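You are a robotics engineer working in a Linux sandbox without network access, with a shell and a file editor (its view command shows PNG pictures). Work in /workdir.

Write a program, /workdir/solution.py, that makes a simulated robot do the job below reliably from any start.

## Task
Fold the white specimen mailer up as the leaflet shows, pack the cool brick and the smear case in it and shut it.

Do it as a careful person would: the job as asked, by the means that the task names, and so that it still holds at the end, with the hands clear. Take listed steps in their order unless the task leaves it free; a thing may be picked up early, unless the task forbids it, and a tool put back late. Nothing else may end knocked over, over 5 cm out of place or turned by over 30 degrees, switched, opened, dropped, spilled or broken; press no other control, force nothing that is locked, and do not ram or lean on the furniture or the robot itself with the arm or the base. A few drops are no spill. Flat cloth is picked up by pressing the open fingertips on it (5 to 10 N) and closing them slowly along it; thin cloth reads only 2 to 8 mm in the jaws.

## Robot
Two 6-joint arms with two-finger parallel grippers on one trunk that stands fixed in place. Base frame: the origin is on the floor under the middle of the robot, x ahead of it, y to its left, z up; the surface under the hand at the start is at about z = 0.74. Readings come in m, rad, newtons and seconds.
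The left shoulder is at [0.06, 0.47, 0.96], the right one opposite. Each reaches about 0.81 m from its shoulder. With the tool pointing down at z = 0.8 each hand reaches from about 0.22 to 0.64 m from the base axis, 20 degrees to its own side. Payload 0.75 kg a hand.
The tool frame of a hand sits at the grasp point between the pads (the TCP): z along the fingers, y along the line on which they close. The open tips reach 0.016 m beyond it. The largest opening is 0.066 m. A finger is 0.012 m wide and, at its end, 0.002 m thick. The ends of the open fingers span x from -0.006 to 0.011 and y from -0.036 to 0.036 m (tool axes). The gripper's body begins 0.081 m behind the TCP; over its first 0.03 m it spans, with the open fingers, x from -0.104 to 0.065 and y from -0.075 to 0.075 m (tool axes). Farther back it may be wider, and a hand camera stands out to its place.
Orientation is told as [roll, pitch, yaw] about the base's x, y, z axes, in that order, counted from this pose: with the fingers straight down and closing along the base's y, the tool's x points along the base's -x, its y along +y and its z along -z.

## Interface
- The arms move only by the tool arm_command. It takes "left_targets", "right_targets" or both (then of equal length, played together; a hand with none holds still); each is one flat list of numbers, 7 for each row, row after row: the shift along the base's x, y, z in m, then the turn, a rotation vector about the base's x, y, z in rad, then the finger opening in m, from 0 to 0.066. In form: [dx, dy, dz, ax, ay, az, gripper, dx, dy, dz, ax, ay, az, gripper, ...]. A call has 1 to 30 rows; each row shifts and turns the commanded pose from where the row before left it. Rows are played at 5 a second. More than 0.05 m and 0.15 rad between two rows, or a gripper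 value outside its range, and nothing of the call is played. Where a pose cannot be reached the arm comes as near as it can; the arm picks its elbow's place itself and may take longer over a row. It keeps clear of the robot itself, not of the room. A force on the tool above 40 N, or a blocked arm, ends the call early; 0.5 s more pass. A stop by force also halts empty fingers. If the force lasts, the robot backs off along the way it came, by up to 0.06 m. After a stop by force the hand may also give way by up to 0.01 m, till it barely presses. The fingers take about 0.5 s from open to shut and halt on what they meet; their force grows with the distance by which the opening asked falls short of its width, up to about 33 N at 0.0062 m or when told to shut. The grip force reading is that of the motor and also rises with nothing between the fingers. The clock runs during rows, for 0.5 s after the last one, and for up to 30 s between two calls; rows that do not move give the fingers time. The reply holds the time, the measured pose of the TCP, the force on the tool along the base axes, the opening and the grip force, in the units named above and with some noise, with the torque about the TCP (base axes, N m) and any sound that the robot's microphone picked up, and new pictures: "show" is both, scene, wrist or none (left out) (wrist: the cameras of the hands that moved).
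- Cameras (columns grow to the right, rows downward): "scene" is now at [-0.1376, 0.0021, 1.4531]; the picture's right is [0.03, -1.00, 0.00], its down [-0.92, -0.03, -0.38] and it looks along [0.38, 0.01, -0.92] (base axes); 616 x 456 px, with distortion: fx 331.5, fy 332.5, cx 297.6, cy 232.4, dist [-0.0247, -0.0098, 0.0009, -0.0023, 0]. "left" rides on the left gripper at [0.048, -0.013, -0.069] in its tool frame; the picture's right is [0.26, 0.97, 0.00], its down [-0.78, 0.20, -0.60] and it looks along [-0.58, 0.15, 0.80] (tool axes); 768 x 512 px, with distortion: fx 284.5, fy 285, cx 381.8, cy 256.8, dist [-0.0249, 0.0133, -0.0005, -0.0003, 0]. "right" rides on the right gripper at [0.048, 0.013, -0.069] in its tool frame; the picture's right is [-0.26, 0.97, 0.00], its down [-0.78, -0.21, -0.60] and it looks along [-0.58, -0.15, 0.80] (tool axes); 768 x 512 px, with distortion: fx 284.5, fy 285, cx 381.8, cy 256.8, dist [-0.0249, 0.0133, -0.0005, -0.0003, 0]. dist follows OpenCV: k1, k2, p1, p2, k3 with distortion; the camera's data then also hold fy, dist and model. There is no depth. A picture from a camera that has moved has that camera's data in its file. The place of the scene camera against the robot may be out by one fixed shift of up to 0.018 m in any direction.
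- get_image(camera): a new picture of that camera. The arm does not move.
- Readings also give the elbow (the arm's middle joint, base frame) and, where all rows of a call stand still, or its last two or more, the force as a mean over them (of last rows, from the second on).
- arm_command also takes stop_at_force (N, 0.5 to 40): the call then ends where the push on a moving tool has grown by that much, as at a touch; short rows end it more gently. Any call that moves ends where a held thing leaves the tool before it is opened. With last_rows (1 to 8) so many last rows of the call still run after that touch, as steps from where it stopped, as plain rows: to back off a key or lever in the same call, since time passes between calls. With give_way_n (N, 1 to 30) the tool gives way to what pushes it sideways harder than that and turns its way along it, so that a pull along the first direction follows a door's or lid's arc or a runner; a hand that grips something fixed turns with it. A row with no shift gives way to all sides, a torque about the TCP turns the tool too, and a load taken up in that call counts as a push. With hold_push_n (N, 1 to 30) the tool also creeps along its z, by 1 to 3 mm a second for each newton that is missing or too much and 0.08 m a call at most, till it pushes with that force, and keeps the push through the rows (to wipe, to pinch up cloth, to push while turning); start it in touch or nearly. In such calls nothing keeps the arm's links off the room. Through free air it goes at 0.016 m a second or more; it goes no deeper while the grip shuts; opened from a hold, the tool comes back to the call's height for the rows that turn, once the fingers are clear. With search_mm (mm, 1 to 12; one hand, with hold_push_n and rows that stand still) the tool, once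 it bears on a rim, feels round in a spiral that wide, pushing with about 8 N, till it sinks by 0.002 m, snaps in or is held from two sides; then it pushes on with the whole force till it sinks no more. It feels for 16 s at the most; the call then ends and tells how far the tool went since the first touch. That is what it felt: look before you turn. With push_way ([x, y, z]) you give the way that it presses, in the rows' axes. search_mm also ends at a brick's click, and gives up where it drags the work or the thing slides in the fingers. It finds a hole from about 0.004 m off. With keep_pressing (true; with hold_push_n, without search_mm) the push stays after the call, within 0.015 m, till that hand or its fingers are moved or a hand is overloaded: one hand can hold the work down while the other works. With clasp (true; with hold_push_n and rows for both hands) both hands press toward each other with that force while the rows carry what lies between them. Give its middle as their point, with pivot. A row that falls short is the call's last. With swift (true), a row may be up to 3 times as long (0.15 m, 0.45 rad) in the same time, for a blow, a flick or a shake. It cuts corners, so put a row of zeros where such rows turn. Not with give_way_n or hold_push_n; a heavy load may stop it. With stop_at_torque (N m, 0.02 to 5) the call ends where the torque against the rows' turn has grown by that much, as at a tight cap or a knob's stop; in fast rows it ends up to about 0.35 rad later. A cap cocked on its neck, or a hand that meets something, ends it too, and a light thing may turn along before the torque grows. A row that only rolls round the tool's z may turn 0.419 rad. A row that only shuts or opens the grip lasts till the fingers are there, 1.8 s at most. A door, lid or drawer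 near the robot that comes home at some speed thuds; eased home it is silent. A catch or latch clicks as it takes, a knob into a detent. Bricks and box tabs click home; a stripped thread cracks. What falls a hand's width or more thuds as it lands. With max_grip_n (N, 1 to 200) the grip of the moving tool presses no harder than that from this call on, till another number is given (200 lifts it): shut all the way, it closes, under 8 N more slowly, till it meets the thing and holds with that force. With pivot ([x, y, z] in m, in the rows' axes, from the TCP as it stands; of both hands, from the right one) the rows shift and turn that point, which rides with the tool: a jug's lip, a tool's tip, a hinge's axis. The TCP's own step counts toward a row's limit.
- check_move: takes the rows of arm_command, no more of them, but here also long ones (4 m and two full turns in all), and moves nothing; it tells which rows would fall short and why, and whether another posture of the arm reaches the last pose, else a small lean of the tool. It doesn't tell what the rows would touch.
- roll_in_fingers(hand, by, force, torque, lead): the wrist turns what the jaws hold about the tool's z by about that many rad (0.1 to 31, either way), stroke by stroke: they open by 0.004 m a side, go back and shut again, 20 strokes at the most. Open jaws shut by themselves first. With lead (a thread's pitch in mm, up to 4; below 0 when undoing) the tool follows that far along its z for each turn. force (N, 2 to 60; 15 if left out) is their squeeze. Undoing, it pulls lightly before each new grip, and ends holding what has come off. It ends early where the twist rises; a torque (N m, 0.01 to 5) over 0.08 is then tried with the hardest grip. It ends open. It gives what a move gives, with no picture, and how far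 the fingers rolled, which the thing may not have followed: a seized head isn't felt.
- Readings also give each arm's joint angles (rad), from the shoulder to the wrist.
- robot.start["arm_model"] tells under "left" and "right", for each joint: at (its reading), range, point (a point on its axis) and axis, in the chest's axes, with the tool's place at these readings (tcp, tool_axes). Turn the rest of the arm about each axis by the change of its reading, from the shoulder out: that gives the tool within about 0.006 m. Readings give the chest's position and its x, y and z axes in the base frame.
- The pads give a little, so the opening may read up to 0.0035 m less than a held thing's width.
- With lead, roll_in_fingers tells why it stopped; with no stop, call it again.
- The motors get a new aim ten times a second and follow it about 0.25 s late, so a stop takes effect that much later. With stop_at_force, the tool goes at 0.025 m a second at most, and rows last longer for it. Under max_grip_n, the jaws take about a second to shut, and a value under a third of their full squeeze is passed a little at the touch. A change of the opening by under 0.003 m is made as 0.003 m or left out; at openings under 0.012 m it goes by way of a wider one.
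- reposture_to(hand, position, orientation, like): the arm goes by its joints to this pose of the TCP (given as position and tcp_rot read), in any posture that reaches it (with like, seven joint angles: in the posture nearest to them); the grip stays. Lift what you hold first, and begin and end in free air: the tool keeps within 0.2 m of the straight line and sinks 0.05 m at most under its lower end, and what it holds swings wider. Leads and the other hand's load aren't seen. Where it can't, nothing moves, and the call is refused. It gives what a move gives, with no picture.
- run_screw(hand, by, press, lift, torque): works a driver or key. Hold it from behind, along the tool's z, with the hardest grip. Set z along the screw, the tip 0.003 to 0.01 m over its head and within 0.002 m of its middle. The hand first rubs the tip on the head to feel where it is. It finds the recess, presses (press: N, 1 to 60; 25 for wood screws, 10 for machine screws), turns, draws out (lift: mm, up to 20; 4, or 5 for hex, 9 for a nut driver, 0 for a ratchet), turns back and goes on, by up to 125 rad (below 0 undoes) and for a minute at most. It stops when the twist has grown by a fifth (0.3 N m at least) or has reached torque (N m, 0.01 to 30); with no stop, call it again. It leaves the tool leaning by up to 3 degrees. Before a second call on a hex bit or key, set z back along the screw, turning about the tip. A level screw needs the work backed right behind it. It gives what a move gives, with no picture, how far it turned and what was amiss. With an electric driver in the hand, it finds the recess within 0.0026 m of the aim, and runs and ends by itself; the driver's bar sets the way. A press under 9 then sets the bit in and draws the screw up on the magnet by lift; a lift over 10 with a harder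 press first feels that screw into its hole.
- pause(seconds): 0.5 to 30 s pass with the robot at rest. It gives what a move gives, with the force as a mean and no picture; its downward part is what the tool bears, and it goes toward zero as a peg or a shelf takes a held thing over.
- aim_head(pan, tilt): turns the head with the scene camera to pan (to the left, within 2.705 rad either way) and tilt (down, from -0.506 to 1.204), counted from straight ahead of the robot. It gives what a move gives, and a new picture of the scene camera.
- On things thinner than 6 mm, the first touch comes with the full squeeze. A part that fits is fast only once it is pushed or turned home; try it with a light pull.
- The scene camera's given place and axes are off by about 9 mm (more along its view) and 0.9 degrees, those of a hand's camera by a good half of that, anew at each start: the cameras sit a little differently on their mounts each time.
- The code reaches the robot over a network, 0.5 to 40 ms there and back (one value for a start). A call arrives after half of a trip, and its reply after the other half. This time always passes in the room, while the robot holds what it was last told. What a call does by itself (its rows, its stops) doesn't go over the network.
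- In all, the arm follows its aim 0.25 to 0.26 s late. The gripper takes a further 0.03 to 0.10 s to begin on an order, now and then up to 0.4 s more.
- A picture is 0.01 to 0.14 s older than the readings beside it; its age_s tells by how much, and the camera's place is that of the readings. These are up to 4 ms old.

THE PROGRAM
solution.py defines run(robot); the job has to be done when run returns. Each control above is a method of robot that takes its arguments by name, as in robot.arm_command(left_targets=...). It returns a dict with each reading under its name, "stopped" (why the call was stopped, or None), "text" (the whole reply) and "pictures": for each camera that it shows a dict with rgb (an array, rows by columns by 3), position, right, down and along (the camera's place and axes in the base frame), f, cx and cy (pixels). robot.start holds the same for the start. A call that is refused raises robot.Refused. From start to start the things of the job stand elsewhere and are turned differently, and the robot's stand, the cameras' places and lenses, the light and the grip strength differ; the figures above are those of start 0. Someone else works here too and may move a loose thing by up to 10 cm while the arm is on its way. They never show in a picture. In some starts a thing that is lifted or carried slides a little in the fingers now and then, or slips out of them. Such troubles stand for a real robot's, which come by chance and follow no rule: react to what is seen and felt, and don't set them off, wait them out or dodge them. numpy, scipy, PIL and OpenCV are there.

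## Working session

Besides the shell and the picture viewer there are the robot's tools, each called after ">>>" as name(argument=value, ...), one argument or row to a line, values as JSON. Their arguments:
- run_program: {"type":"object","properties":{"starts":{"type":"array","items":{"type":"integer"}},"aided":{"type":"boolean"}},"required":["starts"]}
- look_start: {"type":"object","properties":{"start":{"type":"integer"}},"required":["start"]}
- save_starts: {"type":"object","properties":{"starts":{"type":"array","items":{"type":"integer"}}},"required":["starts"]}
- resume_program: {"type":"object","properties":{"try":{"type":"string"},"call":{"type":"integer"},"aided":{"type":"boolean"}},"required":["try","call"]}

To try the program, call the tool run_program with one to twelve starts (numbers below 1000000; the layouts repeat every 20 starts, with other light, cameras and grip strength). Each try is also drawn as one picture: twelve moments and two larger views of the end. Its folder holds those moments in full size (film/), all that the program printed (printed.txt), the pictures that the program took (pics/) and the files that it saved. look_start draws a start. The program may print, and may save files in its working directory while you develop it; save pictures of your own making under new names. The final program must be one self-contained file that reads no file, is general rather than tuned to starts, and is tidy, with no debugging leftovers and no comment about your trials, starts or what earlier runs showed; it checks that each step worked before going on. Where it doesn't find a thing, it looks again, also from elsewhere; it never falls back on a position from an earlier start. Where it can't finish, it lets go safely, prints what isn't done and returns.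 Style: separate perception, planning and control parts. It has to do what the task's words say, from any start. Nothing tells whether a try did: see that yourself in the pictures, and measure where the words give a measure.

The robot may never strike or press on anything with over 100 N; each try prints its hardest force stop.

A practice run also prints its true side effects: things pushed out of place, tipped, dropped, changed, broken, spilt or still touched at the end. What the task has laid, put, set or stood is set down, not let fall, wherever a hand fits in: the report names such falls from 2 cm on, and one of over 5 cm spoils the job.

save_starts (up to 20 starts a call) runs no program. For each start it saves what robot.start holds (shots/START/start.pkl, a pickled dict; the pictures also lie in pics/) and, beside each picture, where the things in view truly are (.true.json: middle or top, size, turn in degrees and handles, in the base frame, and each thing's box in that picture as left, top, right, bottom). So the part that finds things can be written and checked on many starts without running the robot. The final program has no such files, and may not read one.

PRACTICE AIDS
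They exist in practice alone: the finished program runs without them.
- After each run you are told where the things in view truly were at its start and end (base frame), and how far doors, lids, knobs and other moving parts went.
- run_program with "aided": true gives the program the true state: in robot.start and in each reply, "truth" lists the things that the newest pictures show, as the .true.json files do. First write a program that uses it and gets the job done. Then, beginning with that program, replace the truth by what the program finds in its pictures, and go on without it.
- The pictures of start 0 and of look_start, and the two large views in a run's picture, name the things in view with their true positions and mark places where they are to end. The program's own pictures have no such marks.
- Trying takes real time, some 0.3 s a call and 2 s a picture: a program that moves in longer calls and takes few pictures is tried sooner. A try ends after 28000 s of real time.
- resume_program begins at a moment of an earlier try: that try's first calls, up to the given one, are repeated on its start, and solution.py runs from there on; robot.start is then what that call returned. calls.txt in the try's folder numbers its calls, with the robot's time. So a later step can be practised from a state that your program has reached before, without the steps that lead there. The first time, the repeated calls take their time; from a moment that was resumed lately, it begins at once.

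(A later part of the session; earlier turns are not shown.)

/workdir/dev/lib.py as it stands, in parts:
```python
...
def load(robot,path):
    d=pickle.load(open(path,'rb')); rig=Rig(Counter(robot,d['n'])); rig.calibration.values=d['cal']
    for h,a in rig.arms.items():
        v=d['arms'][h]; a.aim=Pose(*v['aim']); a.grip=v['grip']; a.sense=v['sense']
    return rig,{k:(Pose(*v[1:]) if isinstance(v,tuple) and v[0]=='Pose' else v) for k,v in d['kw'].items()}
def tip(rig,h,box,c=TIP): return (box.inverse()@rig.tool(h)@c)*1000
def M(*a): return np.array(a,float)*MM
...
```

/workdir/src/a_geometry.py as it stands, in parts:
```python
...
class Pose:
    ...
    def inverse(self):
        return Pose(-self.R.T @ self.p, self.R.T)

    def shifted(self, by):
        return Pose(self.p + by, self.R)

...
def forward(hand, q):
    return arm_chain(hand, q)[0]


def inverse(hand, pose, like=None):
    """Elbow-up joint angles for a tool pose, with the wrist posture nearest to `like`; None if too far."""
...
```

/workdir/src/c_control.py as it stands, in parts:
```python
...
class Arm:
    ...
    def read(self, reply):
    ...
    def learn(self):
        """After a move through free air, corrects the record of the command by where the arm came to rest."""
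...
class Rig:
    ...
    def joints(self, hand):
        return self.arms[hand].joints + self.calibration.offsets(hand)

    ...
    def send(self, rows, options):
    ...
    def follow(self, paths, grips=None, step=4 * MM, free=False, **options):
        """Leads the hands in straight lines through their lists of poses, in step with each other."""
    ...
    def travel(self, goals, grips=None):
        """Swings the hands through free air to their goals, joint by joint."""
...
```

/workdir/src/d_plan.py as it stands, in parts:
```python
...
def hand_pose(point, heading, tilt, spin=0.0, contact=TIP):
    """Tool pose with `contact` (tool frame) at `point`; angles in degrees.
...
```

```bash
cd /workdir; cat src/b_perception.py; cat dev/lib.py; cat solution.py
```

```text
# ======================================================================================
# Perception
# ======================================================================================

class View:
    """One picture with its lens, and the pose of its camera as read and as now believed."""

    def __init__(self, camera, picture, joints=None, tool=None):
        self.camera, self.joints = camera, joints
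        self.focal = np.array([picture["f"], picture.get("fy", picture["f"])], float)
        self.centre = np.array([picture["cx"], picture["cy"]], float)
        self.dist = np.array(picture.get("dist", np.zeros(5)), float)
        axes = np.array([picture["right"], picture["down"], picture["along"]], float).T
        self.read = Pose(picture["position"], Rotation.from_matrix(axes).as_matrix())
        self.mount = None if tool is None else tool.inverse() @ self.read
        self.pose = self.read
        self.raw = np.asarray(picture["rgb"])

    @property
    def rgb(self):
        return cv2.GaussianBlur(self.raw.astype(np.float32), (0, 0), 0.7)

    def project(self, points, pose=None):
        pose = pose or self.pose
        local = (points - pose.p) @ pose.R
        depth = np.maximum(local[..., 2], 1e-3)
        x, y = local[..., 0] / depth, local[..., 1] / depth
        k1, k2, p1, p2, k3 = self.dist
        r2 = np.minimum(x * x + y * y, 3.0)
        radial = 1 + r2 * (k1 + r2 * (k2 + r2 * k3))
        bent = np.stack([x * radial + 2 * p1 * x * y + p2 * (r2 + 2 * x * x),
                         y * radial + p1 * (r2 + 2 * y * y) + 2 * p2 * x * y], -1)
        return bent * self.focal + self.centre

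    def rays(self, pixels):
        lens = np.array([[self.focal[0], 0, self.centre[0]], [0, self.focal[1], self.centre[1]], [0, 0, 1]])
        flat = cv2.undistortPoints(np.asarray(pixels, float).reshape(-1, 1, 2), lens, self.dist)[:, 0]
        return np.c_[flat, np.ones(len(flat))] @ self.pose.R.T

    def on_level(self, pixels, z):
        rays = self.rays(pixels)
        return self.pose.p + rays * ((z - self.pose.p[2]) / rays[:, 2])[:, None]

    def top_view(self, frame, us, vs, height):
        """The picture as laid on a plane of `frame`; rows run along u, columns along v."""
        u, v = np.meshgrid(us, vs, indexing="ij")
        return sample(self.rgb, self.project(frame @ np.stack([u, v, np.full_like(u, height)], -1)))


def sample(image, pixels):
    grid = np.clip(pixels, -50, 5000).astype(np.float32)
    return cv2.remap(image, grid[..., 0], grid[..., 1], cv2.INTER_LINEAR, borderMode=cv2.BORDER_CONSTANT)


def warmth(rgb):
    """Red against blue: about 0 on card, clearly negative on the table, whatever the shade."""
    return np.log((rgb[..., 0] + 6) / (rgb[..., 2] + 6))


def card_or_table(rgb):
    """+1 where a top view shows card, -1 where it shows the table, 0 elsewhere."""
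    grey, warm = rgb.mean(-1), warmth(rgb)
    lit = grey > 0.42 * np.percentile(grey, 97)
    if lit.sum() < 50:
        return np.zeros(grey.shape, np.float32)
    cold, white = np.percentile(warm[lit], 15), np.median(warm[rgb[..., 0] >= np.percentile(rgb[..., 0], 96)])
    split = (cold + white) / 2
    return (lit * np.where(warm > split, 1.0 * (warm < white + 0.2), -1.0)).astype(np.float32)


def match_blank(view, frame, reach, turns, scales=(1.0,)):
    """Best match of the flat blank's shape near `frame`: (score, shift u, shift v, turn, scale)."""
    cell, half = 4 * MM, 0.32
    grid = np.arange(-half - reach, half + reach, cell)
    seen = card_or_table(view.top_view(frame, grid, grid, CARD))
    size = int(2 * half / cell)
    best = (-np.inf,)
    for scale in scales:
        for turn in turns:
            shape = np.zeros((size, size), np.uint8)
            for panel in PANELS.values():
                corners = (panel.outline @ rot_z(turn)[:2, :2].T * scale + half) / cell
                cv2.fillPoly(shape, [np.round(corners[:, ::-1] * 16).astype(np.int32)], 1, shift=4)
            template = 2 * shape.astype(np.float32) - cv2.dilate(shape, np.ones((11, 11), np.uint8))
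            _, top, _, (column, row) = cv2.minMaxLoc(cv2.matchTemplate(seen, template, cv2.TM_CCORR))
            score = top / np.abs(template).sum() * scale
            if score > best[0]:
                best = (score, row * cell - reach, column * cell - reach, turn, scale)
    return best


def rim_samples(step=4 * MM):
    """Points along the free rim of each panel in the flat blank, with the outward direction."""
    samples = {}
    for name, panel in PANELS.items():
        found = []
        for a, b in zip(panel.outline, np.roll(panel.outline, -1, 0)):
            length = np.linalg.norm(b - a)
            if length < 9 * MM:
                continue
            count = max(1, int((length - 3 * MM) / step))
            along = (b - a) / length
            for distance in 1.5 * MM + (np.arange(count) + 0.5) / count * (length - 3 * MM):
                found.append(np.r_[a + distance * along, along[1], -along[0]])
        samples[name] = np.array(found).reshape(-1, 4)
    return samples


def inside_polygon(outline, points):
    a, b = outline[None], np.roll(outline, -1, 0)[None]
    x, y = points[:, :1], points[:, 1:2]
    straddles = (a[..., 1] > y) != (b[..., 1] > y)
    crossing = a[..., 0] + (y - a[..., 1]) * (b[..., 0] - a[..., 0]) / (b[..., 1] - a[..., 1] + 1e-12)
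    return (straddles & (x < crossing)).sum(1) % 2 == 1


def flat_rim():
    """The flat blank's outer rim: points on its upper face, and outward directions."""
    rim = np.vstack(list(rim_samples().values()))
    covered = np.zeros(len(rim), bool)
    for panel in PANELS.values():
        covered |= inside_polygon(panel.outline, rim[:, :2] + 6 * MM * rim[:, 2:])
    rim = rim[~covered]
    return np.c_[rim[:, :2], np.full(len(rim), CARD)], np.c_[rim[:, 2:], np.zeros(len(rim))]


FLAT_RIM, FLAT_OUTWARD = flat_rim()


def image_normals(view, points, along, outward, pose=None):
    """Pixels of edge points and the edge's outward unit normal in the picture."""
    pixels = view.project(points, pose)
    tangent = view.project(points + MM * along, pose) - pixels
    normals = tangent[:, ::-1] * (1, -1) / (np.linalg.norm(tangent, axis=1, keepdims=True) + 1e-9)
    sense = np.sign(((view.project(points + MM * outward, pose) - pixels) * normals).sum(1))
    return pixels, normals * sense[:, None]


def strongest_step(strength, allowed, offsets, radius):
    """For each row of a profile, the offset of its best allowed peak, and that peak's height."""
    rows = np.arange(len(strength))
    peaks = np.zeros(strength.shape, bool)
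    peaks[:, 1:-1] = (strength[:, 1:-1] >= strength[:, :-2]) & (strength[:, 1:-1] >= strength[:, 2:])
    score = strength * (peaks & allowed) * np.exp(-0.5 * (offsets / radius) ** 2)
    k = np.clip(score.argmax(1), 1, len(offsets) - 2)
    a, b, c = strength[rows, k - 1], strength[rows, k], strength[rows, k + 1]
    fine = np.clip(0.5 * (a - c) / np.minimum(a - 2 * b + c, -1e-3), -1, 1)
    return offsets[k] + fine * (offsets[1] - offsets[0]), b * (score[rows, k] > 0)


def card_edges(rgb, pixels, normals, radius):
    """Finds the step from card to table along each normal: the pixels, and which were found."""
    offsets = np.arange(-radius - 5, radius + 5.01, 0.5)
    profile = sample(rgb, pixels[:, None] + offsets[None, :, None] * normals[:, None])
    inner, outer = profile[:, 4:-16], profile[:, 20:]
    strength = profile[:, 9:-11, 0] - profile[:, 11:-9, 0]
    allowed = ((warmth(inner) - warmth(outer) > 0.2) & (inner[..., 0] > 1.25 * outer[..., 0])
               & (outer[..., 2] > 0.42 * inner[..., 2]))
    offset, height = strongest_step(strength, allowed, offsets[10:-10], radius)
    return pixels + offset[:, None] * normals, height > 5


class Sighting:
    """The flat blank's rim as found in one view, and the camera's pose against the blank."""

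    def __init__(self, view, blank):
        self.view = view
        _, du, dv, turn, scale = match_blank(view, blank, 0.12, np.radians(np.arange(-9, 9.1, 3)), (0.93, 1.0, 1.07))
        relative = (blank @ table_pose(du, dv, turn, 0)).inverse() @ view.pose
        self.camera = Pose(relative.p / scale, relative.R)
        rgb, along = view.rgb, np.cross((0, 0, 1), FLAT_OUTWARD)
        for radius in (20, 12, 8, 5, 3, 3):
            pixels, normals = image_normals(view, FLAT_RIM, along, FLAT_OUTWARD, self.camera)
            found, ok = card_edges(rgb, pixels, normals, radius)
            self.points, self.pixels, self.normals = FLAT_RIM[ok], found[ok], normals[ok]
            fit = least_squares(
                lambda x: np.r_[self.misfit(self.camera @ nudge(x)), radius * x[:3], 10 * radius * x[3:]],
                np.zeros(6), loss="cauchy", f_scale=max(0.4, radius / 6), x_scale=0.01, max_nfev=15)
            self.camera = self.camera @ nudge(fit.x)
        misfit = self.misfit(self.camera)
        close = np.abs(misfit) < 0.7
        self.good = close.sum() > max(90, 0.75 * len(misfit))
        slopes = np.array([(self.misfit(self.camera @ nudge(1e-5 * e)) - misfit)[close] / 1e-5 for e in np.eye(6)])
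        doubt = np.linalg.inv(slopes @ slopes.T / 0.7 ** 2 + np.eye(6)) + np.diag([0.0012] * 3 + [0.0003] * 3) ** 2
        self.weights = np.linalg.cholesky(np.linalg.inv(doubt)).T

    def misfit(self, camera):
        return ((self.view.project(self.points, camera) - self.pixels) * self.normals).sum(1)

    def disagreement(self, camera):
        """How far another camera pose is from the sighted one, in units of what is to be expected."""
        change = self.camera.inverse() @ camera
        return self.weights @ np.r_[cv2.Rodrigues(change.R)[0][:, 0], change.p]


class Calibration:
    """What the readings miss: each arm's joint offsets, and how each camera sits on its mount."""

    SPREAD = np.r_[[0.03, 0.015, 0.015, 0.06, 0.06, 0.06], [0.007] * 3, [0.004] * 3]

    def __init__(self):
        self.values = {"left": np.zeros(12), "right": np.zeros(12), "scene": np.zeros(6)}

    def offsets(self, hand):
        return self.values[hand][:6]

    def camera_pose(self, view, values=None):
        own = (values or self.values)[view.camera]
        if view.camera == "scene":
            return view.read @ nudge(own)
        return forward(view.camera, view.joints + own[:6]) @ view.mount @ nudge(own[6:])

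    def solve(self, sightings, blank):
        """Fits it all to sightings of the blank lying still: the blank's pose, and each sighting's strain."""
        def unpack(x):
            return {"left": x[:12], "right": x[12:24], "scene": x[24:30]}, blank @ table_pose(*x[30:34])

        def strains(x):
            values, pose = unpack(x)
            return np.array([s.disagreement(pose.inverse() @ self.camera_pose(s.view, values)) for s in sightings])

        spread = np.r_[self.SPREAD, self.SPREAD, [0.015] * 3, [0.012] * 3, 0.05, 0.05, 0.1, 0.0005]
        x, trust = np.zeros(len(spread)), np.ones(len(sightings))
        for _ in range(4):
            x = least_squares(lambda y: np.r_[(strains(y) * trust[:, None]).ravel(), y / spread], x,
                              x_scale=spread, max_nfev=8).x
            strain = np.sqrt((strains(x) ** 2).mean(1))
            trust = 1 / np.sqrt(1 + (strain / 1.5) ** 2)
        self.values, pose = unpack(x)
        return pose, strain
import glob,pickle,json
for _f in sorted(glob.glob('/workdir/src/[a-y]_*.py')): exec(compile(open(_f).read(),_f,'exec'))
np.set_printoptions(precision=2,suppress=True,linewidth=200)
def mkview(cam,r,pic=None):
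    pic=pic or r['pictures'][cam]
    if cam=='scene': return View(cam,pic)
    tool=Pose(r[cam+'_position'],Rotation.from_euler('xyz',r[cam+'_tcp_rot']).as_matrix()@FINGERS_DOWN)
    qm=np.array(r[cam+'_joint angles'])[[0,1,3,4,5,6]]; q=inverse(cam,tool,qm)
    if q is None or abs(q-qm).max()>0.01: q=qm
    return View(cam,pic,q,tool)
NAMES={'front wall':'front','back wall':'back','tuck flap':'tuck','lid':'lid'}
for _s in HANDS:
    for a,b in (('front ear','front ear'),('back ear','back ear'),('lid wing','wing'),('outer wall','outer'),('wall top','top'),('inner wall','inner')): NAMES[f'{_s} {a}']=f'{_s} {b}'
def truth(reply):
    ang={};other={}
    for t in reply.get('truth',[]):
        n=t['name'].replace('white specimen mailer','').strip()
        if 'now' in t: ang[NAMES[n]]=t['now']
        else: other[n or 'box']=t
    return ang,other
def short(n): return ''.join(w[0] for w in n.split()).upper() if ' ' in n else n
def tell(rig,tag=''):
    ang,o=truth(rig.reply); b=o.get('box',{})
    extra=[l for l in rig.reply['text'].split('\n') if not l.startswith(('time_s','left_','right_','chest','head')) and 'joints allow' not in l]
    print(f"#{rig.robot.n} {tag}",' '.join(f'{short(k)}={v:.1f}' for k,v in sorted(ang.items()) if abs(v)>0.9),f'n{len(ang)}',[round(x*1000) for x in b.get('centre',[])],b.get('yaw'),b.get('tilt') or '',*extra)
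class Counter:
    def __init__(s,r,n=0): s._r=r; s.n=n; s.start=r.start; s.Refused=r.Refused
    def __getattr__(s,k):
        f=getattr(s._r,k)
        def g(**kw): s.n+=1; return f(**kw)
        return g
def save(rig,name,**kw):
    r=rig.robot; rig.robot=None; rep=rig.reply; rig.reply=None
    d=dict(arms={h:dict(vars(a),aim=(a.aim.p,a.aim.R),reading=None) for h,a in rig.arms.items()},cal=rig.calibration.values,n=r.n,kw={k:(('Pose',v.p,v.R) if isinstance(v,Pose) else v) for k,v in kw.items()})
    pickle.dump(d,open(name+'.pkl','wb')); rig.robot=r; rig.reply=rep; print('saved',name,'at call',r.n)
def load(robot,path):
    d=pickle.load(open(path,'rb')); rig=Rig(Counter(robot,d['n'])); rig.calibration.values=d['cal']
    for h,a in rig.arms.items():
        v=d['arms'][h]; a.aim=Pose(*v['aim']); a.grip=v['grip']; a.sense=v['sense']
    return rig,{k:(Pose(*v[1:]) if isinstance(v,tuple) and v[0]=='Pose' else v) for k,v in d['kw'].items()}
def tip(rig,h,box,c=TIP): return (box.inverse()@rig.tool(h)@c)*1000
def M(*a): return np.array(a,float)*MM
def snap(rig,name,cams=('scene',)):
    ims=[]
    for c in cams:
        v=rig.look(c); im=v.raw[...,::-1]
        if c=='scene': im=cv2.resize(im[60:330,130:490],None,fx=512/270,fy=512/270,interpolation=cv2.INTER_CUBIC)
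        else: im=im[::-1,::-1]
        ims.append(im)
    cv2.imwrite(f'v_{rig.robot.n:03d}_{name}.jpg',np.hstack(ims))
import copy
SNAP={}; NOTES={}
def _plain(v):
    if isinstance(v,Pose): return ('Pose',v.p.copy(),v.R.copy())
    if isinstance(v,dict): return {k:_plain(x) for k,x in v.items()}
    return copy.deepcopy(v)
def _rich(v):
    if isinstance(v,tuple) and len(v)==3 and isinstance(v[0],str) and v[0]=='Pose': return Pose(*v[1:])
    if isinstance(v,dict): return {k:_rich(x) for k,x in v.items()}
    return v
def _snap(rig):
    if not hasattr(rig.robot,'n'): return
    SNAP[rig.robot.n]=_plain(dict(arms={h:dict(aim=a.aim,grip=a.grip,sense=a.sense) for h,a in rig.arms.items()},cal=rig.calibration.values,notes={k:(v() if callable(v) else v) for k,v in NOTES.items()}))
def _wrap(name):
    f=getattr(Rig,name)
    def g(self,*a,**k):
        _snap(self)
        try: return f(self,*a,**k)
        finally: _snap(self)
    setattr(Rig,name,g)
for _n in ('play','grip','look'): _wrap(_n)
import atexit; atexit.register(lambda: SNAP and pickle.dump(SNAP,open('states.pkl','wb')))
def resume(robot,run,call):
    S=pickle.load(open(glob.glob(f'/workdir/runs/{run:03d}_*/states.pkl')[0],'rb')); SNAP.update({k:v for k,v in S.items() if k<=call})
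    d=_rich(S[max(k for k in S if k<=call)]); rig=Rig(Counter(robot,call)); rig.calibration.values=d['cal']
    for h,a in rig.arms.items(): vars(a).update(d['arms'][h])
    NOTES.update(d['notes']); return rig
def true_box(rig):
    """Box pose from truth (yaw from panel centres where there are some)."""
    ang,o=truth(rig.reply); b=o['box']; c=np.array(b['centre']); yaw=np.radians(b['yaw']+90)
    return table_pose(c[0],c[1],yaw)
def ang(rig): return truth(rig.reply)[0]
def D(**k): return {n.replace('_',' '):np.radians(v) for n,v in k.items()}
def press(rig,h,pose,force,grip=None):
    g=None if grip is None else {h:grip}
    rig.follow({h:[pose.shifted((0,0,0.02))]},g,step=0.02,free=True)
    rig.follow({h:[pose.shifted((0,0,0.006))]},step=0.005,free=True)
    rig.follow({h:[pose.shifted((0,0,-0.002))]},step=0.002)
    at=Pose((*pose.p[:2],rig.tool(h).p[2]),pose.R)
    rig.follow({h:[at]},pushes={h:(0,0,-force)})
    return at
exec(open('/workdir/dev/lib.py').read())
def run(robot):
    rig,kw=load(robot,'/workdir/runs/006_start12/s0.pkl'); B=kw['blank']; NOTES['B']=lambda:B
    def st(t,h): tell(rig,f"{t} {tip(rig,h,B)} {rig.arms[h].force}")
    H=hand_pose(M(20,20,2.8),-90,30,180,M(-1,0,16.5)) 
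    rig.travel({'left':(B@H).shifted((0,0,0.06))},{'left':OPEN})
    rig.look('scene')
    at=press(rig,'left',B@H,8); st('press','left')
    G=table_pose(0.305,-0.01,0,B.p[2])
    rig.follow({'left':[G@B.inverse()@at]},pushes={'left':(0,0,-8)}); st('dragged','left')
    B=rig.tool('left')@(B.inverse()@at).inverse(); B=table_pose(*B.p[:2],yaw_of(B),G.p[2]); print(B.p*1000,np.degrees(yaw_of(B)))
    rig.follow({'left':[rig.tool('left')]},pushes={'left':(0,0,-20)}); st('hold','left')
    C=M(4,2,16.5); c0=M(211,-108,0.7); n=np.array([np.cos(.34),-np.sin(.34),0])
    def R(out,th=0,lid=0,dz=0):
        P=panel_poses(D(back=th,lid=lid))['lid']
        R0=rot_z(np.pi-.34)@rot_y(-np.radians(8))@rot_x(np.radians(-15))@rot_z(np.radians(-90))@FINGERS_DOWN
        Rm=rot_y(-np.radians(0.6*(th+lid)))@R0
        return B@Pose(P@(c0+n*out*MM)+M(0,0,dz)-Rm@C,Rm)
    print(R(5).R, inverse('right',R(5)))
    rig.travel({'right':R(5).shifted((0,0,0.06))},{'right':0})
    at=press(rig,'right',R(5),3); st('down','right'); dz=(at.p[2]-R(5).p[2])*1000
    P=8
    def push(th,lid): 
        c=panel_poses(D(back=th,lid=lid))['lid']@c0; d=M(56.5,-10,0)-c
        return B.R@unit(d)*P
    rig.follow({'right':[R(0,dz=dz)]},step=0.002,pushes={'right':push(0,0)*0.5+(0,0,-3)}); st('in','right')
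    rig.follow({'right':[R(0,dz=dz)]},step=0.002,pushes={'right':push(0,0)+(0,0,-1)}); st('in','right')
    for th in (3,6,10,15,20,30,40,50,60):
        lid=min(0.7*th,15)
        rig.follow({'right':[R(0,th,lid)]},step=0.005,pushes={'right':push(th,lid)}); st(th,'right')
        if th in (20,60): snap(rig,'up',('scene','left'))
    rig.follow({'right':[R(25,60,15)]},step=0.005); st('off','right')
```

View /workdir/start0/pics/000_scene.png

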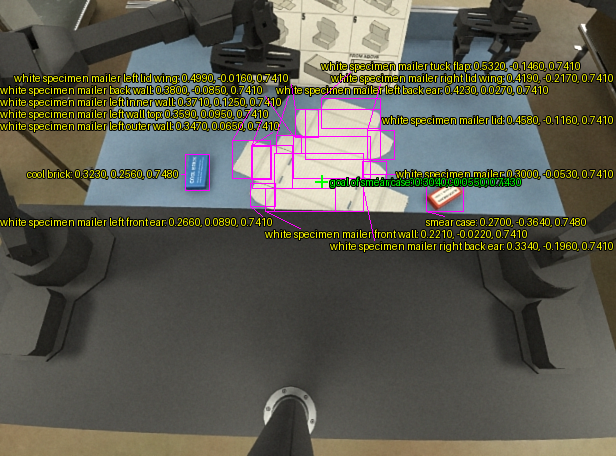

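```bash
cd /workdir; ls runs/026_start12 runs/026_start12/film pics; cat runs/026_start12/printed.txt | tail -30; ls shots/12 shots/12/pics; cat shots/12/pics/*scene.true.json | head -c 5000
```

```text
pics:

runs/026_start12:
calls.txt
film
film.png
pics
printed.txt
solution.py
states.pkl
v_071_up.jpg
v_077_up.jpg

runs/026_start12/film:
00_75s.png
01_80s.png
02_80s.png
03_87s.png
04_93s.png
05_99s.png
06_99s.png
07_106s.png
08_110s.png
09_117s.png
10_117s.png
11_119s.png
#55 press [21.6  15.63  6.57] [ 2.3 -2.7  8.3]  n12 [336, 3, 741] -88.0 
#56 dragged [-9.23  7.77  6.66] [ 3.4 -2.2 -0.1]  n12 [316, -5, 741] -87.0 
[308.71  -4.48 740.4 ] 0.476015892177368
#57 hold [17.44 18.15  6.54] [ 3.4 -4.6  4.1]  n12 [314, -3, 741] -87.0 
[[-0.35 -0.94 -0.04]
 [-0.9   0.32  0.29]
 [-0.26  0.14 -0.96]] [ 0.56  1.02  0.95  0.31  1.07 -0.8 ]
#62 down [ 219.11 -112.18    2.23] [ 3.7  2.3 -3.1]  n12 [313, -2, 741] -87.0 
#63 in [ 215.97 -112.44    2.13] [11.1  2.2 -2.3]  n12 [311, -1, 741] -87.0 
#64 in [ 212.45 -110.06    2.56] [ 5.9 -4.6 -1.6]  n12 [308, 2, 741] -87.0 
#65 3 [185.97 -78.58  11.82] [ 7.1  4.3 -3.1]  n12 [295, 10, 741] -88.0 
#66 6 [187.07 -82.19  22.27] [ 6.1  4.4 -1.4]  n12 [295, 10, 741] -88.0 
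#67 10 [184.28 -82.77  35.98] [ 5.5  5.1 -2.3]  n12 [295, 10, 741] -88.0 
#68 15 [178.71 -85.09  53.71] [ 4.6  3.6 -2.3]  n12 [295, 10, 741] -88.0 
#69 20 [171.   -87.58  71.39] [ 4.3  3.6 -1.9]  n12 [295, 10, 741] -88.0 
#72 30 [157.56 -89.83  93.24] [ 4.6  3.6 -2. ]  n12 [295, 10, 741] -88.0 
#73 40 [141.43 -91.82 111.76] [ 2.9  3.5 -1.5]  n12 [295, 10, 741] -88.0 
#74 50 [122.66 -95.28 128.76] [ 3.4  3.6 -0.9]  n12 [295, 10, 741] -88.0 
#75 60 [ 99.95 -96.47 140.61] [ 3.2  2.2 -1.9]  n12 [295, 10, 741] -88.0 
#78 off [ 120.44 -115.56  170.12] [ 0.8  0.7 -2.1]  n12 [295, 10, 741] -88.0 
shots/12:
pics
start.pkl

shots/12/pics:
000_left.json
000_left.png
000_left.true.json
000_right.json
000_right.png
000_right.true.json
000_scene.json
000_scene.png
000_scene.true.json
{"time_s": 0.0, "things": [{"name": "white specimen mailer", "centre": [0.336, 0.004, 0.741], "size": [0.196, 0.113, 0.003], "yaw": -88.0, "tilt": 0, "foot_top_z": [0.74, 0.743], "box": [316, 279, 389, 329]}, {"name": "cool brick", "centre": [0.305, 0.377, 0.748], "size": [0.1, 0.052, 0.016], "yaw": -115.0, "tilt": 0, "foot_top_z": [0.74, 0.756], "box": [212, 265, 246, 297]}, {"name": "white specimen mailer inside", "top": [0.34, 0.004, 0.743], "size": [0.152, 0.086], "yaw": -88.0}, {"name": "smear case", "centre": [0.434, -0.285, 0.748], "size": [0.084, 0.04, 0.016], "yaw": 118.0, "tilt": 0, "foot_top_z": [0.74, 0.756], "box": [442, 284, 477, 305]}, {"name": "white specimen mailer left inner wall", "centre": [0.328, 0.195, 0.741], "handles": [[0.327, 0.216, 0.741]], "moves": "turns", "axis": [1.0, 0.04, 0.0], "pivot": [0.329, 0.167, 0.741], "now": 0.0, "shut_open": [90.0, 0.0], "box": [275, 273, 302, 307]}, {"name": "white specimen mailer left wall top", "centre": [0.329, 0.164, 0.741], "moves": "turns",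 "axis": [1.0, 0.04, 0.0], "pivot": [0.329, 0.16, 0.741], "now": 0.0, "shut_open": [90.0, 0.0], "box": [294, 276, 304, 307]}, {"name": "white specimen mailer left outer wall", "centre": [0.331, 0.131, 0.741], "moves": "turns", "axis": [1.0, 0.04, 0.0], "pivot": [0.332, 0.102, 0.741], "now": -0.0, "shut_open": [90.0, 0.0], "box": [296, 275, 323, 313]}, {"name": "white specimen mailer left back ear", "centre": [0.415, 0.127, 0.741], "handles": [[0.41, 0.146, 0.741]], "moves": "turns", "axis": [1.0, 0.04, 0.0], "pivot": [0.418, 0.102, 0.741], "now": 0.0, "shut_open": [90.0, 0.0], "box": [308, 264, 328, 279]}, {"name": "white specimen mailer left front ear", "centre": [0.247, 0.12, 0.741], "handles": [[0.25, 0.14, 0.741]], "moves": "turns", "axis": [1.0, 0.04, 0.0], "pivot": [0.246, 0.095, 0.741], "now": -0.0, "shut_open": [90.0, 0.0], "box": [296, 310, 317, 332]}, {"name": "white specimen mailer left lid wing", "centre": [0.502, 0.119, 0.741], "handles": [[0.513, 0.139, 0.741]], "moves": "turns", "axis": [1.0, 0.04, 0.0], "pivot": [0.5, 0.098, 0.741], "now": 0.0, "shut_open": [90.0, 0.0], "box": [318, 240, 334, 264]}, {"name": "white specimen mailer right front ear", "centre": [0.257, -0.119, 0.741], "handles": [[0.261, -0.139, 0.741]], "moves": "turns", "axis": [-1.0, -0.04, 0.0], "pivot": [0.254, -0.094, 0.741], "now": -0.0, "shut_open": [90.0, 0.0], "box": [386, 329, 408, 350]}, {"name": "white specimen mailer back wall", "centre": [0.421, 0.007, 0.741], "moves": "turns", "axis": [0.04, -1.0, 0.0], "pivot": [0.392, 0.006, 0.741], "now": -0.0, "shut_open": [90.0, 0.0], "box": [325, 263, 389, 292]}, {"name": "white specimen mailer right outer wall", "centre": [0.341, -0.123, 0.741], "moves": "turns", "axis": [-1.0, -0.04, 0.0], "pivot": [0.34, -0.094, 0.741], "now": -0.0,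 "shut_open": [90.0, 0.0], "box": [388, 291, 411, 333]}, {"name": "white specimen mailer front wall", "centre": [0.251, 0.0, 0.741], "moves": "turns", "axis": [-0.04, 1.0, 0.0], "pivot": [0.279, 0.002, 0.741], "now": 0.0, "shut_open": [90.0, 0.0], "box": [313, 313, 387, 350]}, {"name": "white specimen mailer right wall top", "centre": [0.342, -0.156, 0.741], "moves": "turns", "axis": [-1.0, -0.04, 0.0], "pivot": [0.342, -0.152, 0.741], "now": 0.0, "shut_open": [90.0, 0.0], "box": [410, 296, 414, 332]}, {"name": "white specimen mailer right inner wall", "centre": [0.344, -0.188, 0.741], "handles": [[0.345, -0.208, 0.741]], "moves": "turns", "axis": [-1.0, -0.04, 0.0], "pivot": [0.343, -0.159, 0.741], "now": 0.0, "shut_open": [90.0, 0.0], "box": [412, 296, 437, 336]}]}
```

View /workdir/runs/026_start12/film.png

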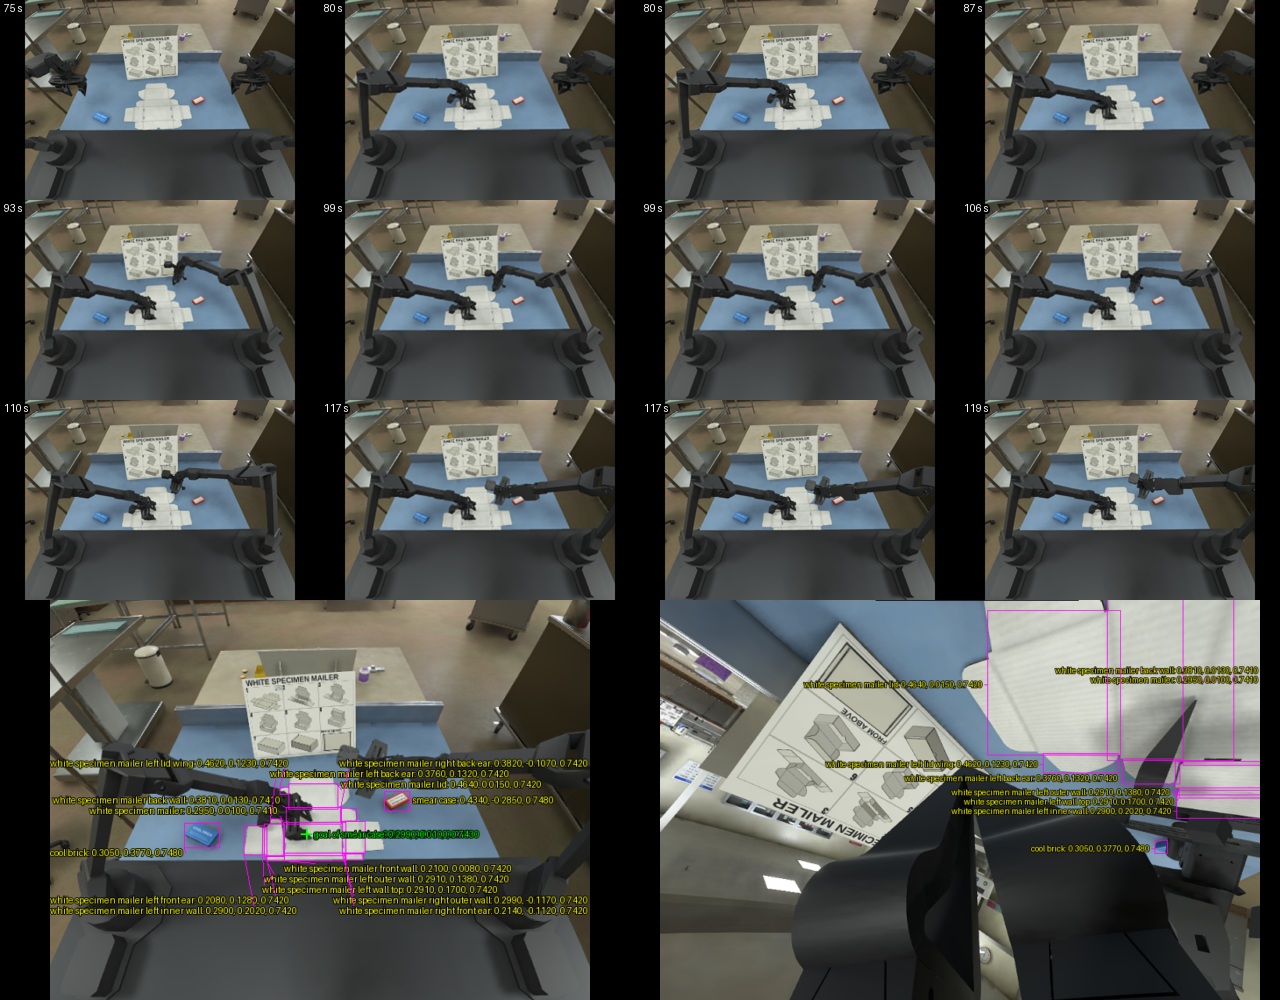

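View /workdir/runs/026_start12/v_071_up.jpg

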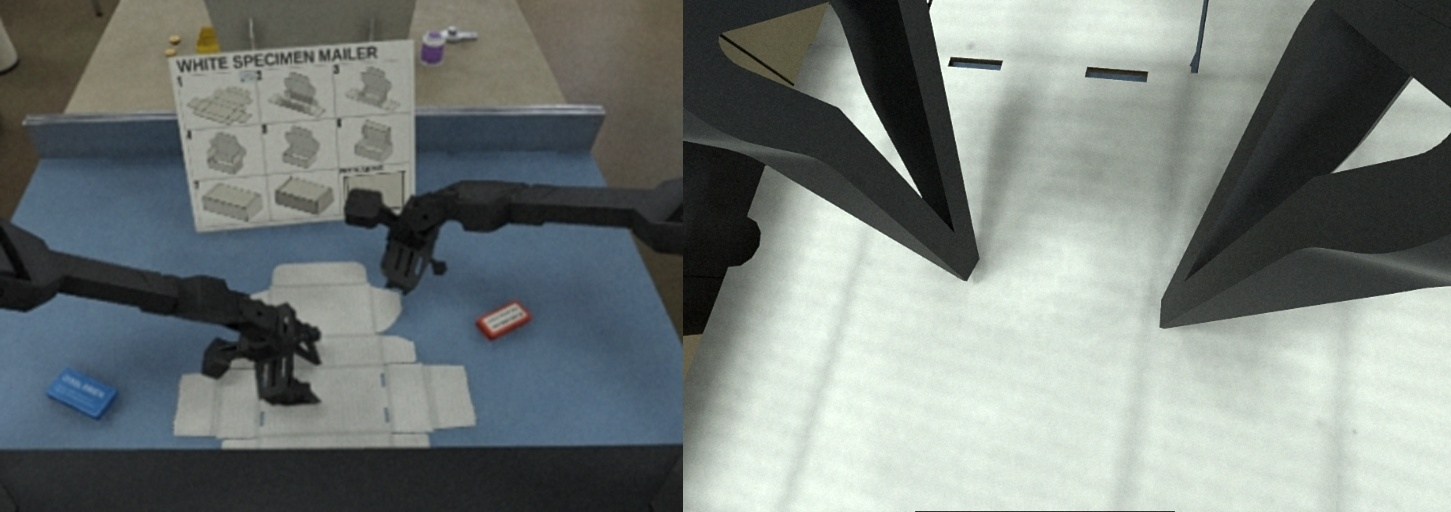

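```bash
cd /workdir; cat > solution.py <<'EOF'
exec(open('/workdir/dev/lib.py').read())
def run(robot):
    rig,kw=load(robot,'/workdir/runs/006_start12/s0.pkl'); B=kw['blank']; NOTES['B']=lambda:B
    h='left'; arm=rig.arms[h]
    C=M(0,0,16.5)
    first=True
    for tilt,spin in ((0,0),(20,0),(40,0),(40,180),(20,180),(20,90),(40,90)):
        H=B@hand_pose(M(0,270,0),-90,tilt,spin,C)
        rig.travel({h:H.shifted((0,0,0.04))},{h:0})
        rig.follow({h:[H.shifted((0,0,0.012))]},step=0.006,free=True)
        out=[]
        for f in (2,8):
            t=rig.reply['time_s']
            rig.send({h:[(arm.aim,0)]*3},dict(hold_push_n=f,push_way=[0,0,-1]))
            out.append(f"{tip(rig,h,B,C)} {arm.force} {rig.reply['time_s']-t:.1f}s")
            if first: print(rig.reply['text'][-500:]); first=False
        a=arm.aim; arm.aim=arm.reading
        rig.follow({h:[H.shifted((0,0,0.02))]},step=0.01)
        print(tilt,spin,*out,'up',tip(rig,h,B,C)); arm.learn()
EOF
```

```text
(no output)
```

>>> resume_program(
  try="runs/006_start12",
  call=49,
  aided=true,
)

```text
start 12: the program ran to its end; ended at 133 s after 35 calls; force stops 0; side effects: none; picture: runs/027_start12/film.png
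truly, at the start (base frame, m): white specimen mailer middle [0.336, 0.004, 0.741], turned -88.0 degrees; cool brick middle [0.305, 0.377, 0.748], turned -115.0 degrees; white specimen mailer inside top [0.34, 0.004, 0.743], turned -88.0 degrees; smear case middle [0.434, -0.285, 0.748], turned 118.0 degrees; white specimen mailer left inner wall middle [0.328, 0.195, 0.741], turned to 0.0 degrees (shut 90.0, open 0.0); white specimen mailer left wall top middle [0.329, 0.164, 0.741], turned to 0.0 degrees (shut 90.0, open 0.0); white specimen mailer left outer wall middle [0.331, 0.131, 0.741], turned to -0.0 degrees (shut 90.0, open 0.0); white specimen mailer left back ear middle [0.415, 0.127, 0.741], turned to 0.0 degrees (shut 90.0, open 0.0); white specimen mailer left front ear middle [0.247, 0.12, 0.741], turned to -0.0 degrees (shut 90.0, open 0.0); white specimen mailer left lid wing middle [0.502, 0.119, 0.741], turned to 0.0 degrees (shut 90.0, open 0.0); white specimen mailer right front ear middle [0.257, -0.119, 0.741], turned to -0.0 degrees (shut 90.0, open 0.0); white specimen mailer back wall middle [0.421, 0.007, 0.741], turned to -0.0 degrees (shut 90.0, open 0.0); white specimen mailer right outer wall middle [0.341, -0.123, 0.741], turned to -0.0 degrees (shut 90.0, open 0.0); white specimen mailer front wall middle [0.251, 0.0, 0.741], turned to 0.0 degrees (shut 90.0, open 0.0); white specimen mailer right wall top middle [0.342, -0.156, 0.741], turned to 0.0 degrees (shut 90.0, open 0.0); white specimen mailer right inner wall middle [0.344, -0.188, 0.741], turned to 0.0 degrees (shut 90.0, open 0.0)
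truly, at the end (base frame, m): white specimen mailer middle [0.336, 0.004, 0.741], turned -88.0 degrees; cool brick middle [0.305, 0.377, 0.748], turned -115.0 degrees; white specimen mailer inside top [0.34, 0.004, 0.743], turned -88.0 degrees; smear case middle [0.434, -0.285, 0.748], turned 118.0 degrees; white specimen mailer left inner wall middle [0.328, 0.195, 0.741], turned to 0.0 degrees (shut 90.0, open 0.0); white specimen mailer left wall top middle [0.329, 0.164, 0.741], turned to 0.0 degrees (shut 90.0, open 0.0); white specimen mailer left outer wall middle [0.331, 0.131, 0.741], turned to -0.0 degrees (shut 90.0, open 0.0); white specimen mailer left back ear middle [0.415, 0.127, 0.741], turned to 0.0 degrees (shut 90.0, open 0.0); white specimen mailer left front ear middle [0.247, 0.12, 0.741], turned to -0.0 degrees (shut 90.0, open 0.0); white specimen mailer left lid wing middle [0.502, 0.119, 0.741], turned to 0.0 degrees (shut 90.0, open 0.0); white specimen mailer back wall middle [0.421, 0.007, 0.741], turned to -0.0 degrees (shut 90.0, open 0.0); white specimen mailer front wall middle [0.251, 0.0, 0.741], turned to 0.0 degrees (shut 90.0, open 0.0); white specimen mailer lid middle [0.505, 0.011, 0.741], turned to -0.0 degrees (shut 90.0, open 0.0); white specimen mailer right inner wall middle [0.344, -0.188, 0.741], turned to 0.0 degrees (shut 90.0, open 0.0); white specimen mailer right wall top middle [0.342, -0.156, 0.741], turned to 0.0 degrees (shut 90.0, open 0.0); white specimen mailer tuck flap middle [0.585, 0.014, 0.741], turned to -0.0 degrees (shut 90.0, open 0.0)
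truly, parts that move: white specimen mailer left inner wall turns from 90 (shut) to 0 (open) degrees: 0 at the start, 0 to 0 on the way, 0 at the end; white specimen mailer left wall top turns from 90 (shut) to 0 (open) degrees: 0 at the start, 0 to 0 on the way, 0 at the end; white specimen mailer left outer wall turns from 90 (shut) to 0 (open) degrees: -0 at the start, -0 to -0 on the way, -0 at the end; white specimen mailer left back ear turns from 90 (shut) to 0 (open) degrees: 0 at the start, 0 to 0 on the way, 0 at the end; white specimen mailer left front ear turns from 90 (shut) to 0 (open) degrees: -0 at the start, -0 to -0 on the way, -0 at the end; white specimen mailer left lid wing turns from 90 (shut) to 0 (open) degrees: 0 at the start, 0 to 0 on the way, 0 at the end; white specimen mailer right front ear turns from 90 (shut) to 0 (open) degrees: -0 at the start, -0 to -0 on the way, -0 at the end; white specimen mailer back wall turns from 90 (shut) to 0 (open) degrees: -0 at the start, -0 to -0 on the way, -0 at the end
.9995]
right_tcp_rot: [0.014, -0.023, -0.005]
right_contact_force: [2.2, 1.3, 0.6]
right_mean force: [2.78, 0.85, 0.87]
right_torque: [-0.07, 0.09, 0.02]
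right_width: 0.0
right_grip_force: 22.8
right_joint angles: [0.278, -0.36, 0.0, 2.14, 0.007, 1.335, 0.279]
right_elbow: [0.0119, -0.4841, 1.2619]
left joints allow a turn about the tool's z of: [2.094, -3.84]
chest position: [-0.0001, 0.0001, 0.9599]
chest axes: [[1.0, 0.0, 0.0], [0.0, 1.0, 0.0], [0.0, 0.0, 1.0]]
head pan, tilt: [-0.002, 0.949]
0 0 [ -1.7  271.41  10.01] [-0.3  0.5  2.1] 1.1s [ -1.73 271.12  -0.11] [-0.7  0.   1.5] 1.2s up [  3.15 269.47  21.22]
20 0 [ -2.15 272.35   8.  ] [-0.7  0.9  2.3] 1.1s [ -2.17 272.43   2.92] [-10.1   9.6  26.1] 1.1s up [  4.09 268.51  17.48]
40 0 [  0.5  270.52  10.01] [-1.7  0.5  2. ] 1.1s [  0.31 270.58   5.71] [-12.7  10.6  29.5] 1.1s up [  3.19 270.03  15.55]
40 180 [  0.61 270.73   9.34] [1.4 1.4 1.4] 1.2s [ -1.59 271.29   1.63] [-5.3  4.1 14.9] 1.1s up [  2.81 268.95  17.62]
20 180 [ -3.14 272.44   9.04] [-0.6  0.   1.6] 1.1s [ -2.78 272.05   0.71] [-2.2  1.5  8.2] 1.2s up [  2.14 270.31  19.84]
20 90 [  0.67 268.75   9.45] [ 1.  -0.1  1.8] 1.1s [  0.64 269.32   0.33] [-2.8  2.4  9.5] 1.1s up [  2.38 270.51  19.99]
40 90 [ -0.   271.05   8.51] [-1.4  0.7  2.5] 1.2s [ -0.13 270.75   0.56] [-5.5  4.2 11.9] 1.1s up [  4.02 271.11  18.52]
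```

```bash
cd /workdir; cat >> dev/lib.py <<'EOF'
LOG=[]
_send=Rig.send
def _logged(self,rows,options):
    ok=_send(self,rows,options)
    r=self.reply
    LOG.append(dict(n=getattr(self.robot,'n',0),moved=list(rows),opt=options,ok=ok,t=r['time_s'],**{h:dict(aim=(a.aim.p,a.aim.R),q=a.joints.copy(),F=np.array(r.get(h+'_mean force',r[h+'_contact_force'])),T=np.array(r[h+'_torque']),sense=a.sense.copy()) for h,a in self.arms.items()}))
    return ok
Rig.send=_logged
atexit.register(lambda: LOG and pickle.dump(LOG,open('log.pkl','wb')))
EOF
cat > solution.py <<'EOF'
exec(open('/workdir/dev/lib.py').read())
def run(robot):
    rig,kw=load(robot,'/workdir/runs/006_start12/s0.pkl'); B=kw['blank']; NOTES['B']=lambda:B
    h='left'; arm=rig.arms[h]
    rng=np.random.default_rng(0)
    for pt,tilt,spin in ((M(0,0,2.8),0,0),(M(20,270,0),25,90)):
        H=B@hand_pose(pt,-90,tilt,spin,M(4,0,16.5))
        rig.travel({h:H.shifted((0,0,0.04))},{h:0})
        rig.follow({h:[H.shifted((0,0,0.006))]},step=0.006,free=True)
        rig.follow({h:[H]},step=0.002,pushes={h:(0,0,-2)})
        for f in (5,10,15): 
            rig.follow({h:[H]},pushes={h:(0,0,-f)}); print(f,tip(rig,h,B),arm.force)
        q0=inverse(h,arm.aim,arm.joints)
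        for j,d in enumerate((0.025,0.008,0.008,0.04,0.02,0.04)):
            for s in (1,-1,0):
                q=q0.copy(); q[j]+=s*d
                rig.send({h:[(forward(h,q),0)]*4},{})
        rig.follow({h:[H.shifted((0,0,0.04))]},step=0.01,free=True)
EOF
```

```text
(no output)
```

>>> resume_program(
  try="runs/006_start12",
  call=49,
  aided=false,
)

```text
start 12: the program ran to its end; ended at 147 s after 50 calls; force stops 0; side effects: none; picture: runs/028_start12/film.png
truly, at the start (base frame, m): white specimen mailer middle [0.336, 0.004, 0.741], turned -88.0 degrees; cool brick middle [0.305, 0.377, 0.748], turned -115.0 degrees; white specimen mailer inside top [0.34, 0.004, 0.743], turned -88.0 degrees; smear case middle [0.434, -0.285, 0.748], turned 118.0 degrees; white specimen mailer left inner wall middle [0.328, 0.195, 0.741], turned to 0.0 degrees (shut 90.0, open 0.0); white specimen mailer left wall top middle [0.329, 0.164, 0.741], turned to 0.0 degrees (shut 90.0, open 0.0); white specimen mailer left outer wall middle [0.331, 0.131, 0.741], turned to -0.0 degrees (shut 90.0, open 0.0); white specimen mailer left back ear middle [0.415, 0.127, 0.741], turned to 0.0 degrees (shut 90.0, open 0.0); white specimen mailer left front ear middle [0.247, 0.12, 0.741], turned to -0.0 degrees (shut 90.0, open 0.0); white specimen mailer left lid wing middle [0.502, 0.119, 0.741], turned to 0.0 degrees (shut 90.0, open 0.0); white specimen mailer right front ear middle [0.257, -0.119, 0.741], turned to -0.0 degrees (shut 90.0, open 0.0); white specimen mailer back wall middle [0.421, 0.007, 0.741], turned to -0.0 degrees (shut 90.0, open 0.0); white specimen mailer right outer wall middle [0.341, -0.123, 0.741], turned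 to -0.0 degrees (shut 90.0, open 0.0); white specimen mailer front wall middle [0.251, 0.0, 0.741], turned to 0.0 degrees (shut 90.0, open 0.0); white specimen mailer right wall top middle [0.342, -0.156, 0.741], turned to 0.0 degrees (shut 90.0, open 0.0); white specimen mailer right inner wall middle [0.344, -0.188, 0.741], turned to 0.0 degrees (shut 90.0, open 0.0)
truly, at the end (base frame, m): white specimen mailer middle [0.334, 0.001, 0.742], turned -88.0 degrees; cool brick middle [0.305, 0.377, 0.748], turned -115.0 degrees; white specimen mailer inside top [0.338, 0.001, 0.743], turned -88.0 degrees; smear case middle [0.434, -0.285, 0.748], turned 118.0 degrees; white specimen mailer left inner wall middle [0.325, 0.192, 0.742], turned to -0.0 degrees (shut 90.0, open 0.0); white specimen mailer left wall top middle [0.327, 0.16, 0.742], turned to -0.0 degrees (shut 90.0, open 0.0); white specimen mailer left outer wall middle [0.328, 0.128, 0.742], turned to 0.0 degrees (shut 90.0, open 0.0); white specimen mailer left back ear middle [0.413, 0.124, 0.742], turned to 0.0 degrees (shut 90.0, open 0.0); white specimen mailer left front ear middle [0.244, 0.117, 0.742], turned to 0.0 degrees (shut 90.0, open 0.0); white specimen mailer left lid wing middle [0.499, 0.116, 0.742], turned to 0.0 degrees (shut 90.0, open 0.0); white specimen mailer back wall middle [0.419, 0.004, 0.742], turned to -0.0 degrees (shut 90.0, open 0.0); white specimen mailer front wall middle [0.249, -0.003, 0.742], turned to 0.0 degrees (shut 90.0, open 0.0); white specimen mailer lid middle [0.503, 0.008, 0.741], turned to 0.0 degrees (shut 90.0, open 0.0); white specimen mailer right inner wall middle [0.342, -0.191, 0.742], turned to -0.0 degrees (shut 90.0, open 0.0); white specimen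 mailer right wall top middle [0.341, -0.159, 0.742], turned to -0.0 degrees (shut 90.0, open 0.0); white specimen mailer tuck flap middle [0.583, 0.011, 0.741], turned to 0.0 degrees (shut 90.0, open 0.0)
truly, parts that move: white specimen mailer left inner wall turns from 90 (shut) to 0 (open) degrees: 0 at the start, 0 to 0 on the way, -0 at the end; white specimen mailer left wall top turns from 90 (shut) to 0 (open) degrees: 0 at the start, 0 to 0 on the way, -0 at the end; white specimen mailer left outer wall turns from 90 (shut) to 0 (open) degrees: -0 at the start, -0 to -0 on the way, 0 at the end; white specimen mailer left back ear turns from 90 (shut) to 0 (open) degrees: 0 at the start, 0 to 0 on the way, 0 at the end; white specimen mailer left front ear turns from 90 (shut) to 0 (open) degrees: -0 at the start, -0 to -0 on the way, 0 at the end; white specimen mailer left lid wing turns from 90 (shut) to 0 (open) degrees: 0 at the start, 0 to 0 on the way, 0 at the end; white specimen mailer right front ear turns from 90 (shut) to 0 (open) degrees: -0 at the start, -0 to -0 on the way, 0 at the end; white specimen mailer back wall turns from 90 (shut) to 0 (open) degrees: -0 at the start, -0 to -0 on the way, -0 at the end
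5 [ 2.37 -1.32  3.27] [ 4.3 -7.2 -0.7]
10 [-0.34  0.24  3.48] [ 0.  -0.6  0.3]
15 [-0.74  0.15  3.47] [ 0.5 -1.3  0.1]
5 [ 18.83 272.46   0.26] [-6.4  3.7 11.6]
10 [ 18.86 272.51   0.22] [-6.   3.2 16.1]
15 [ 18.86 272.51   0.22] [-4.8  2.7 17.9]
```

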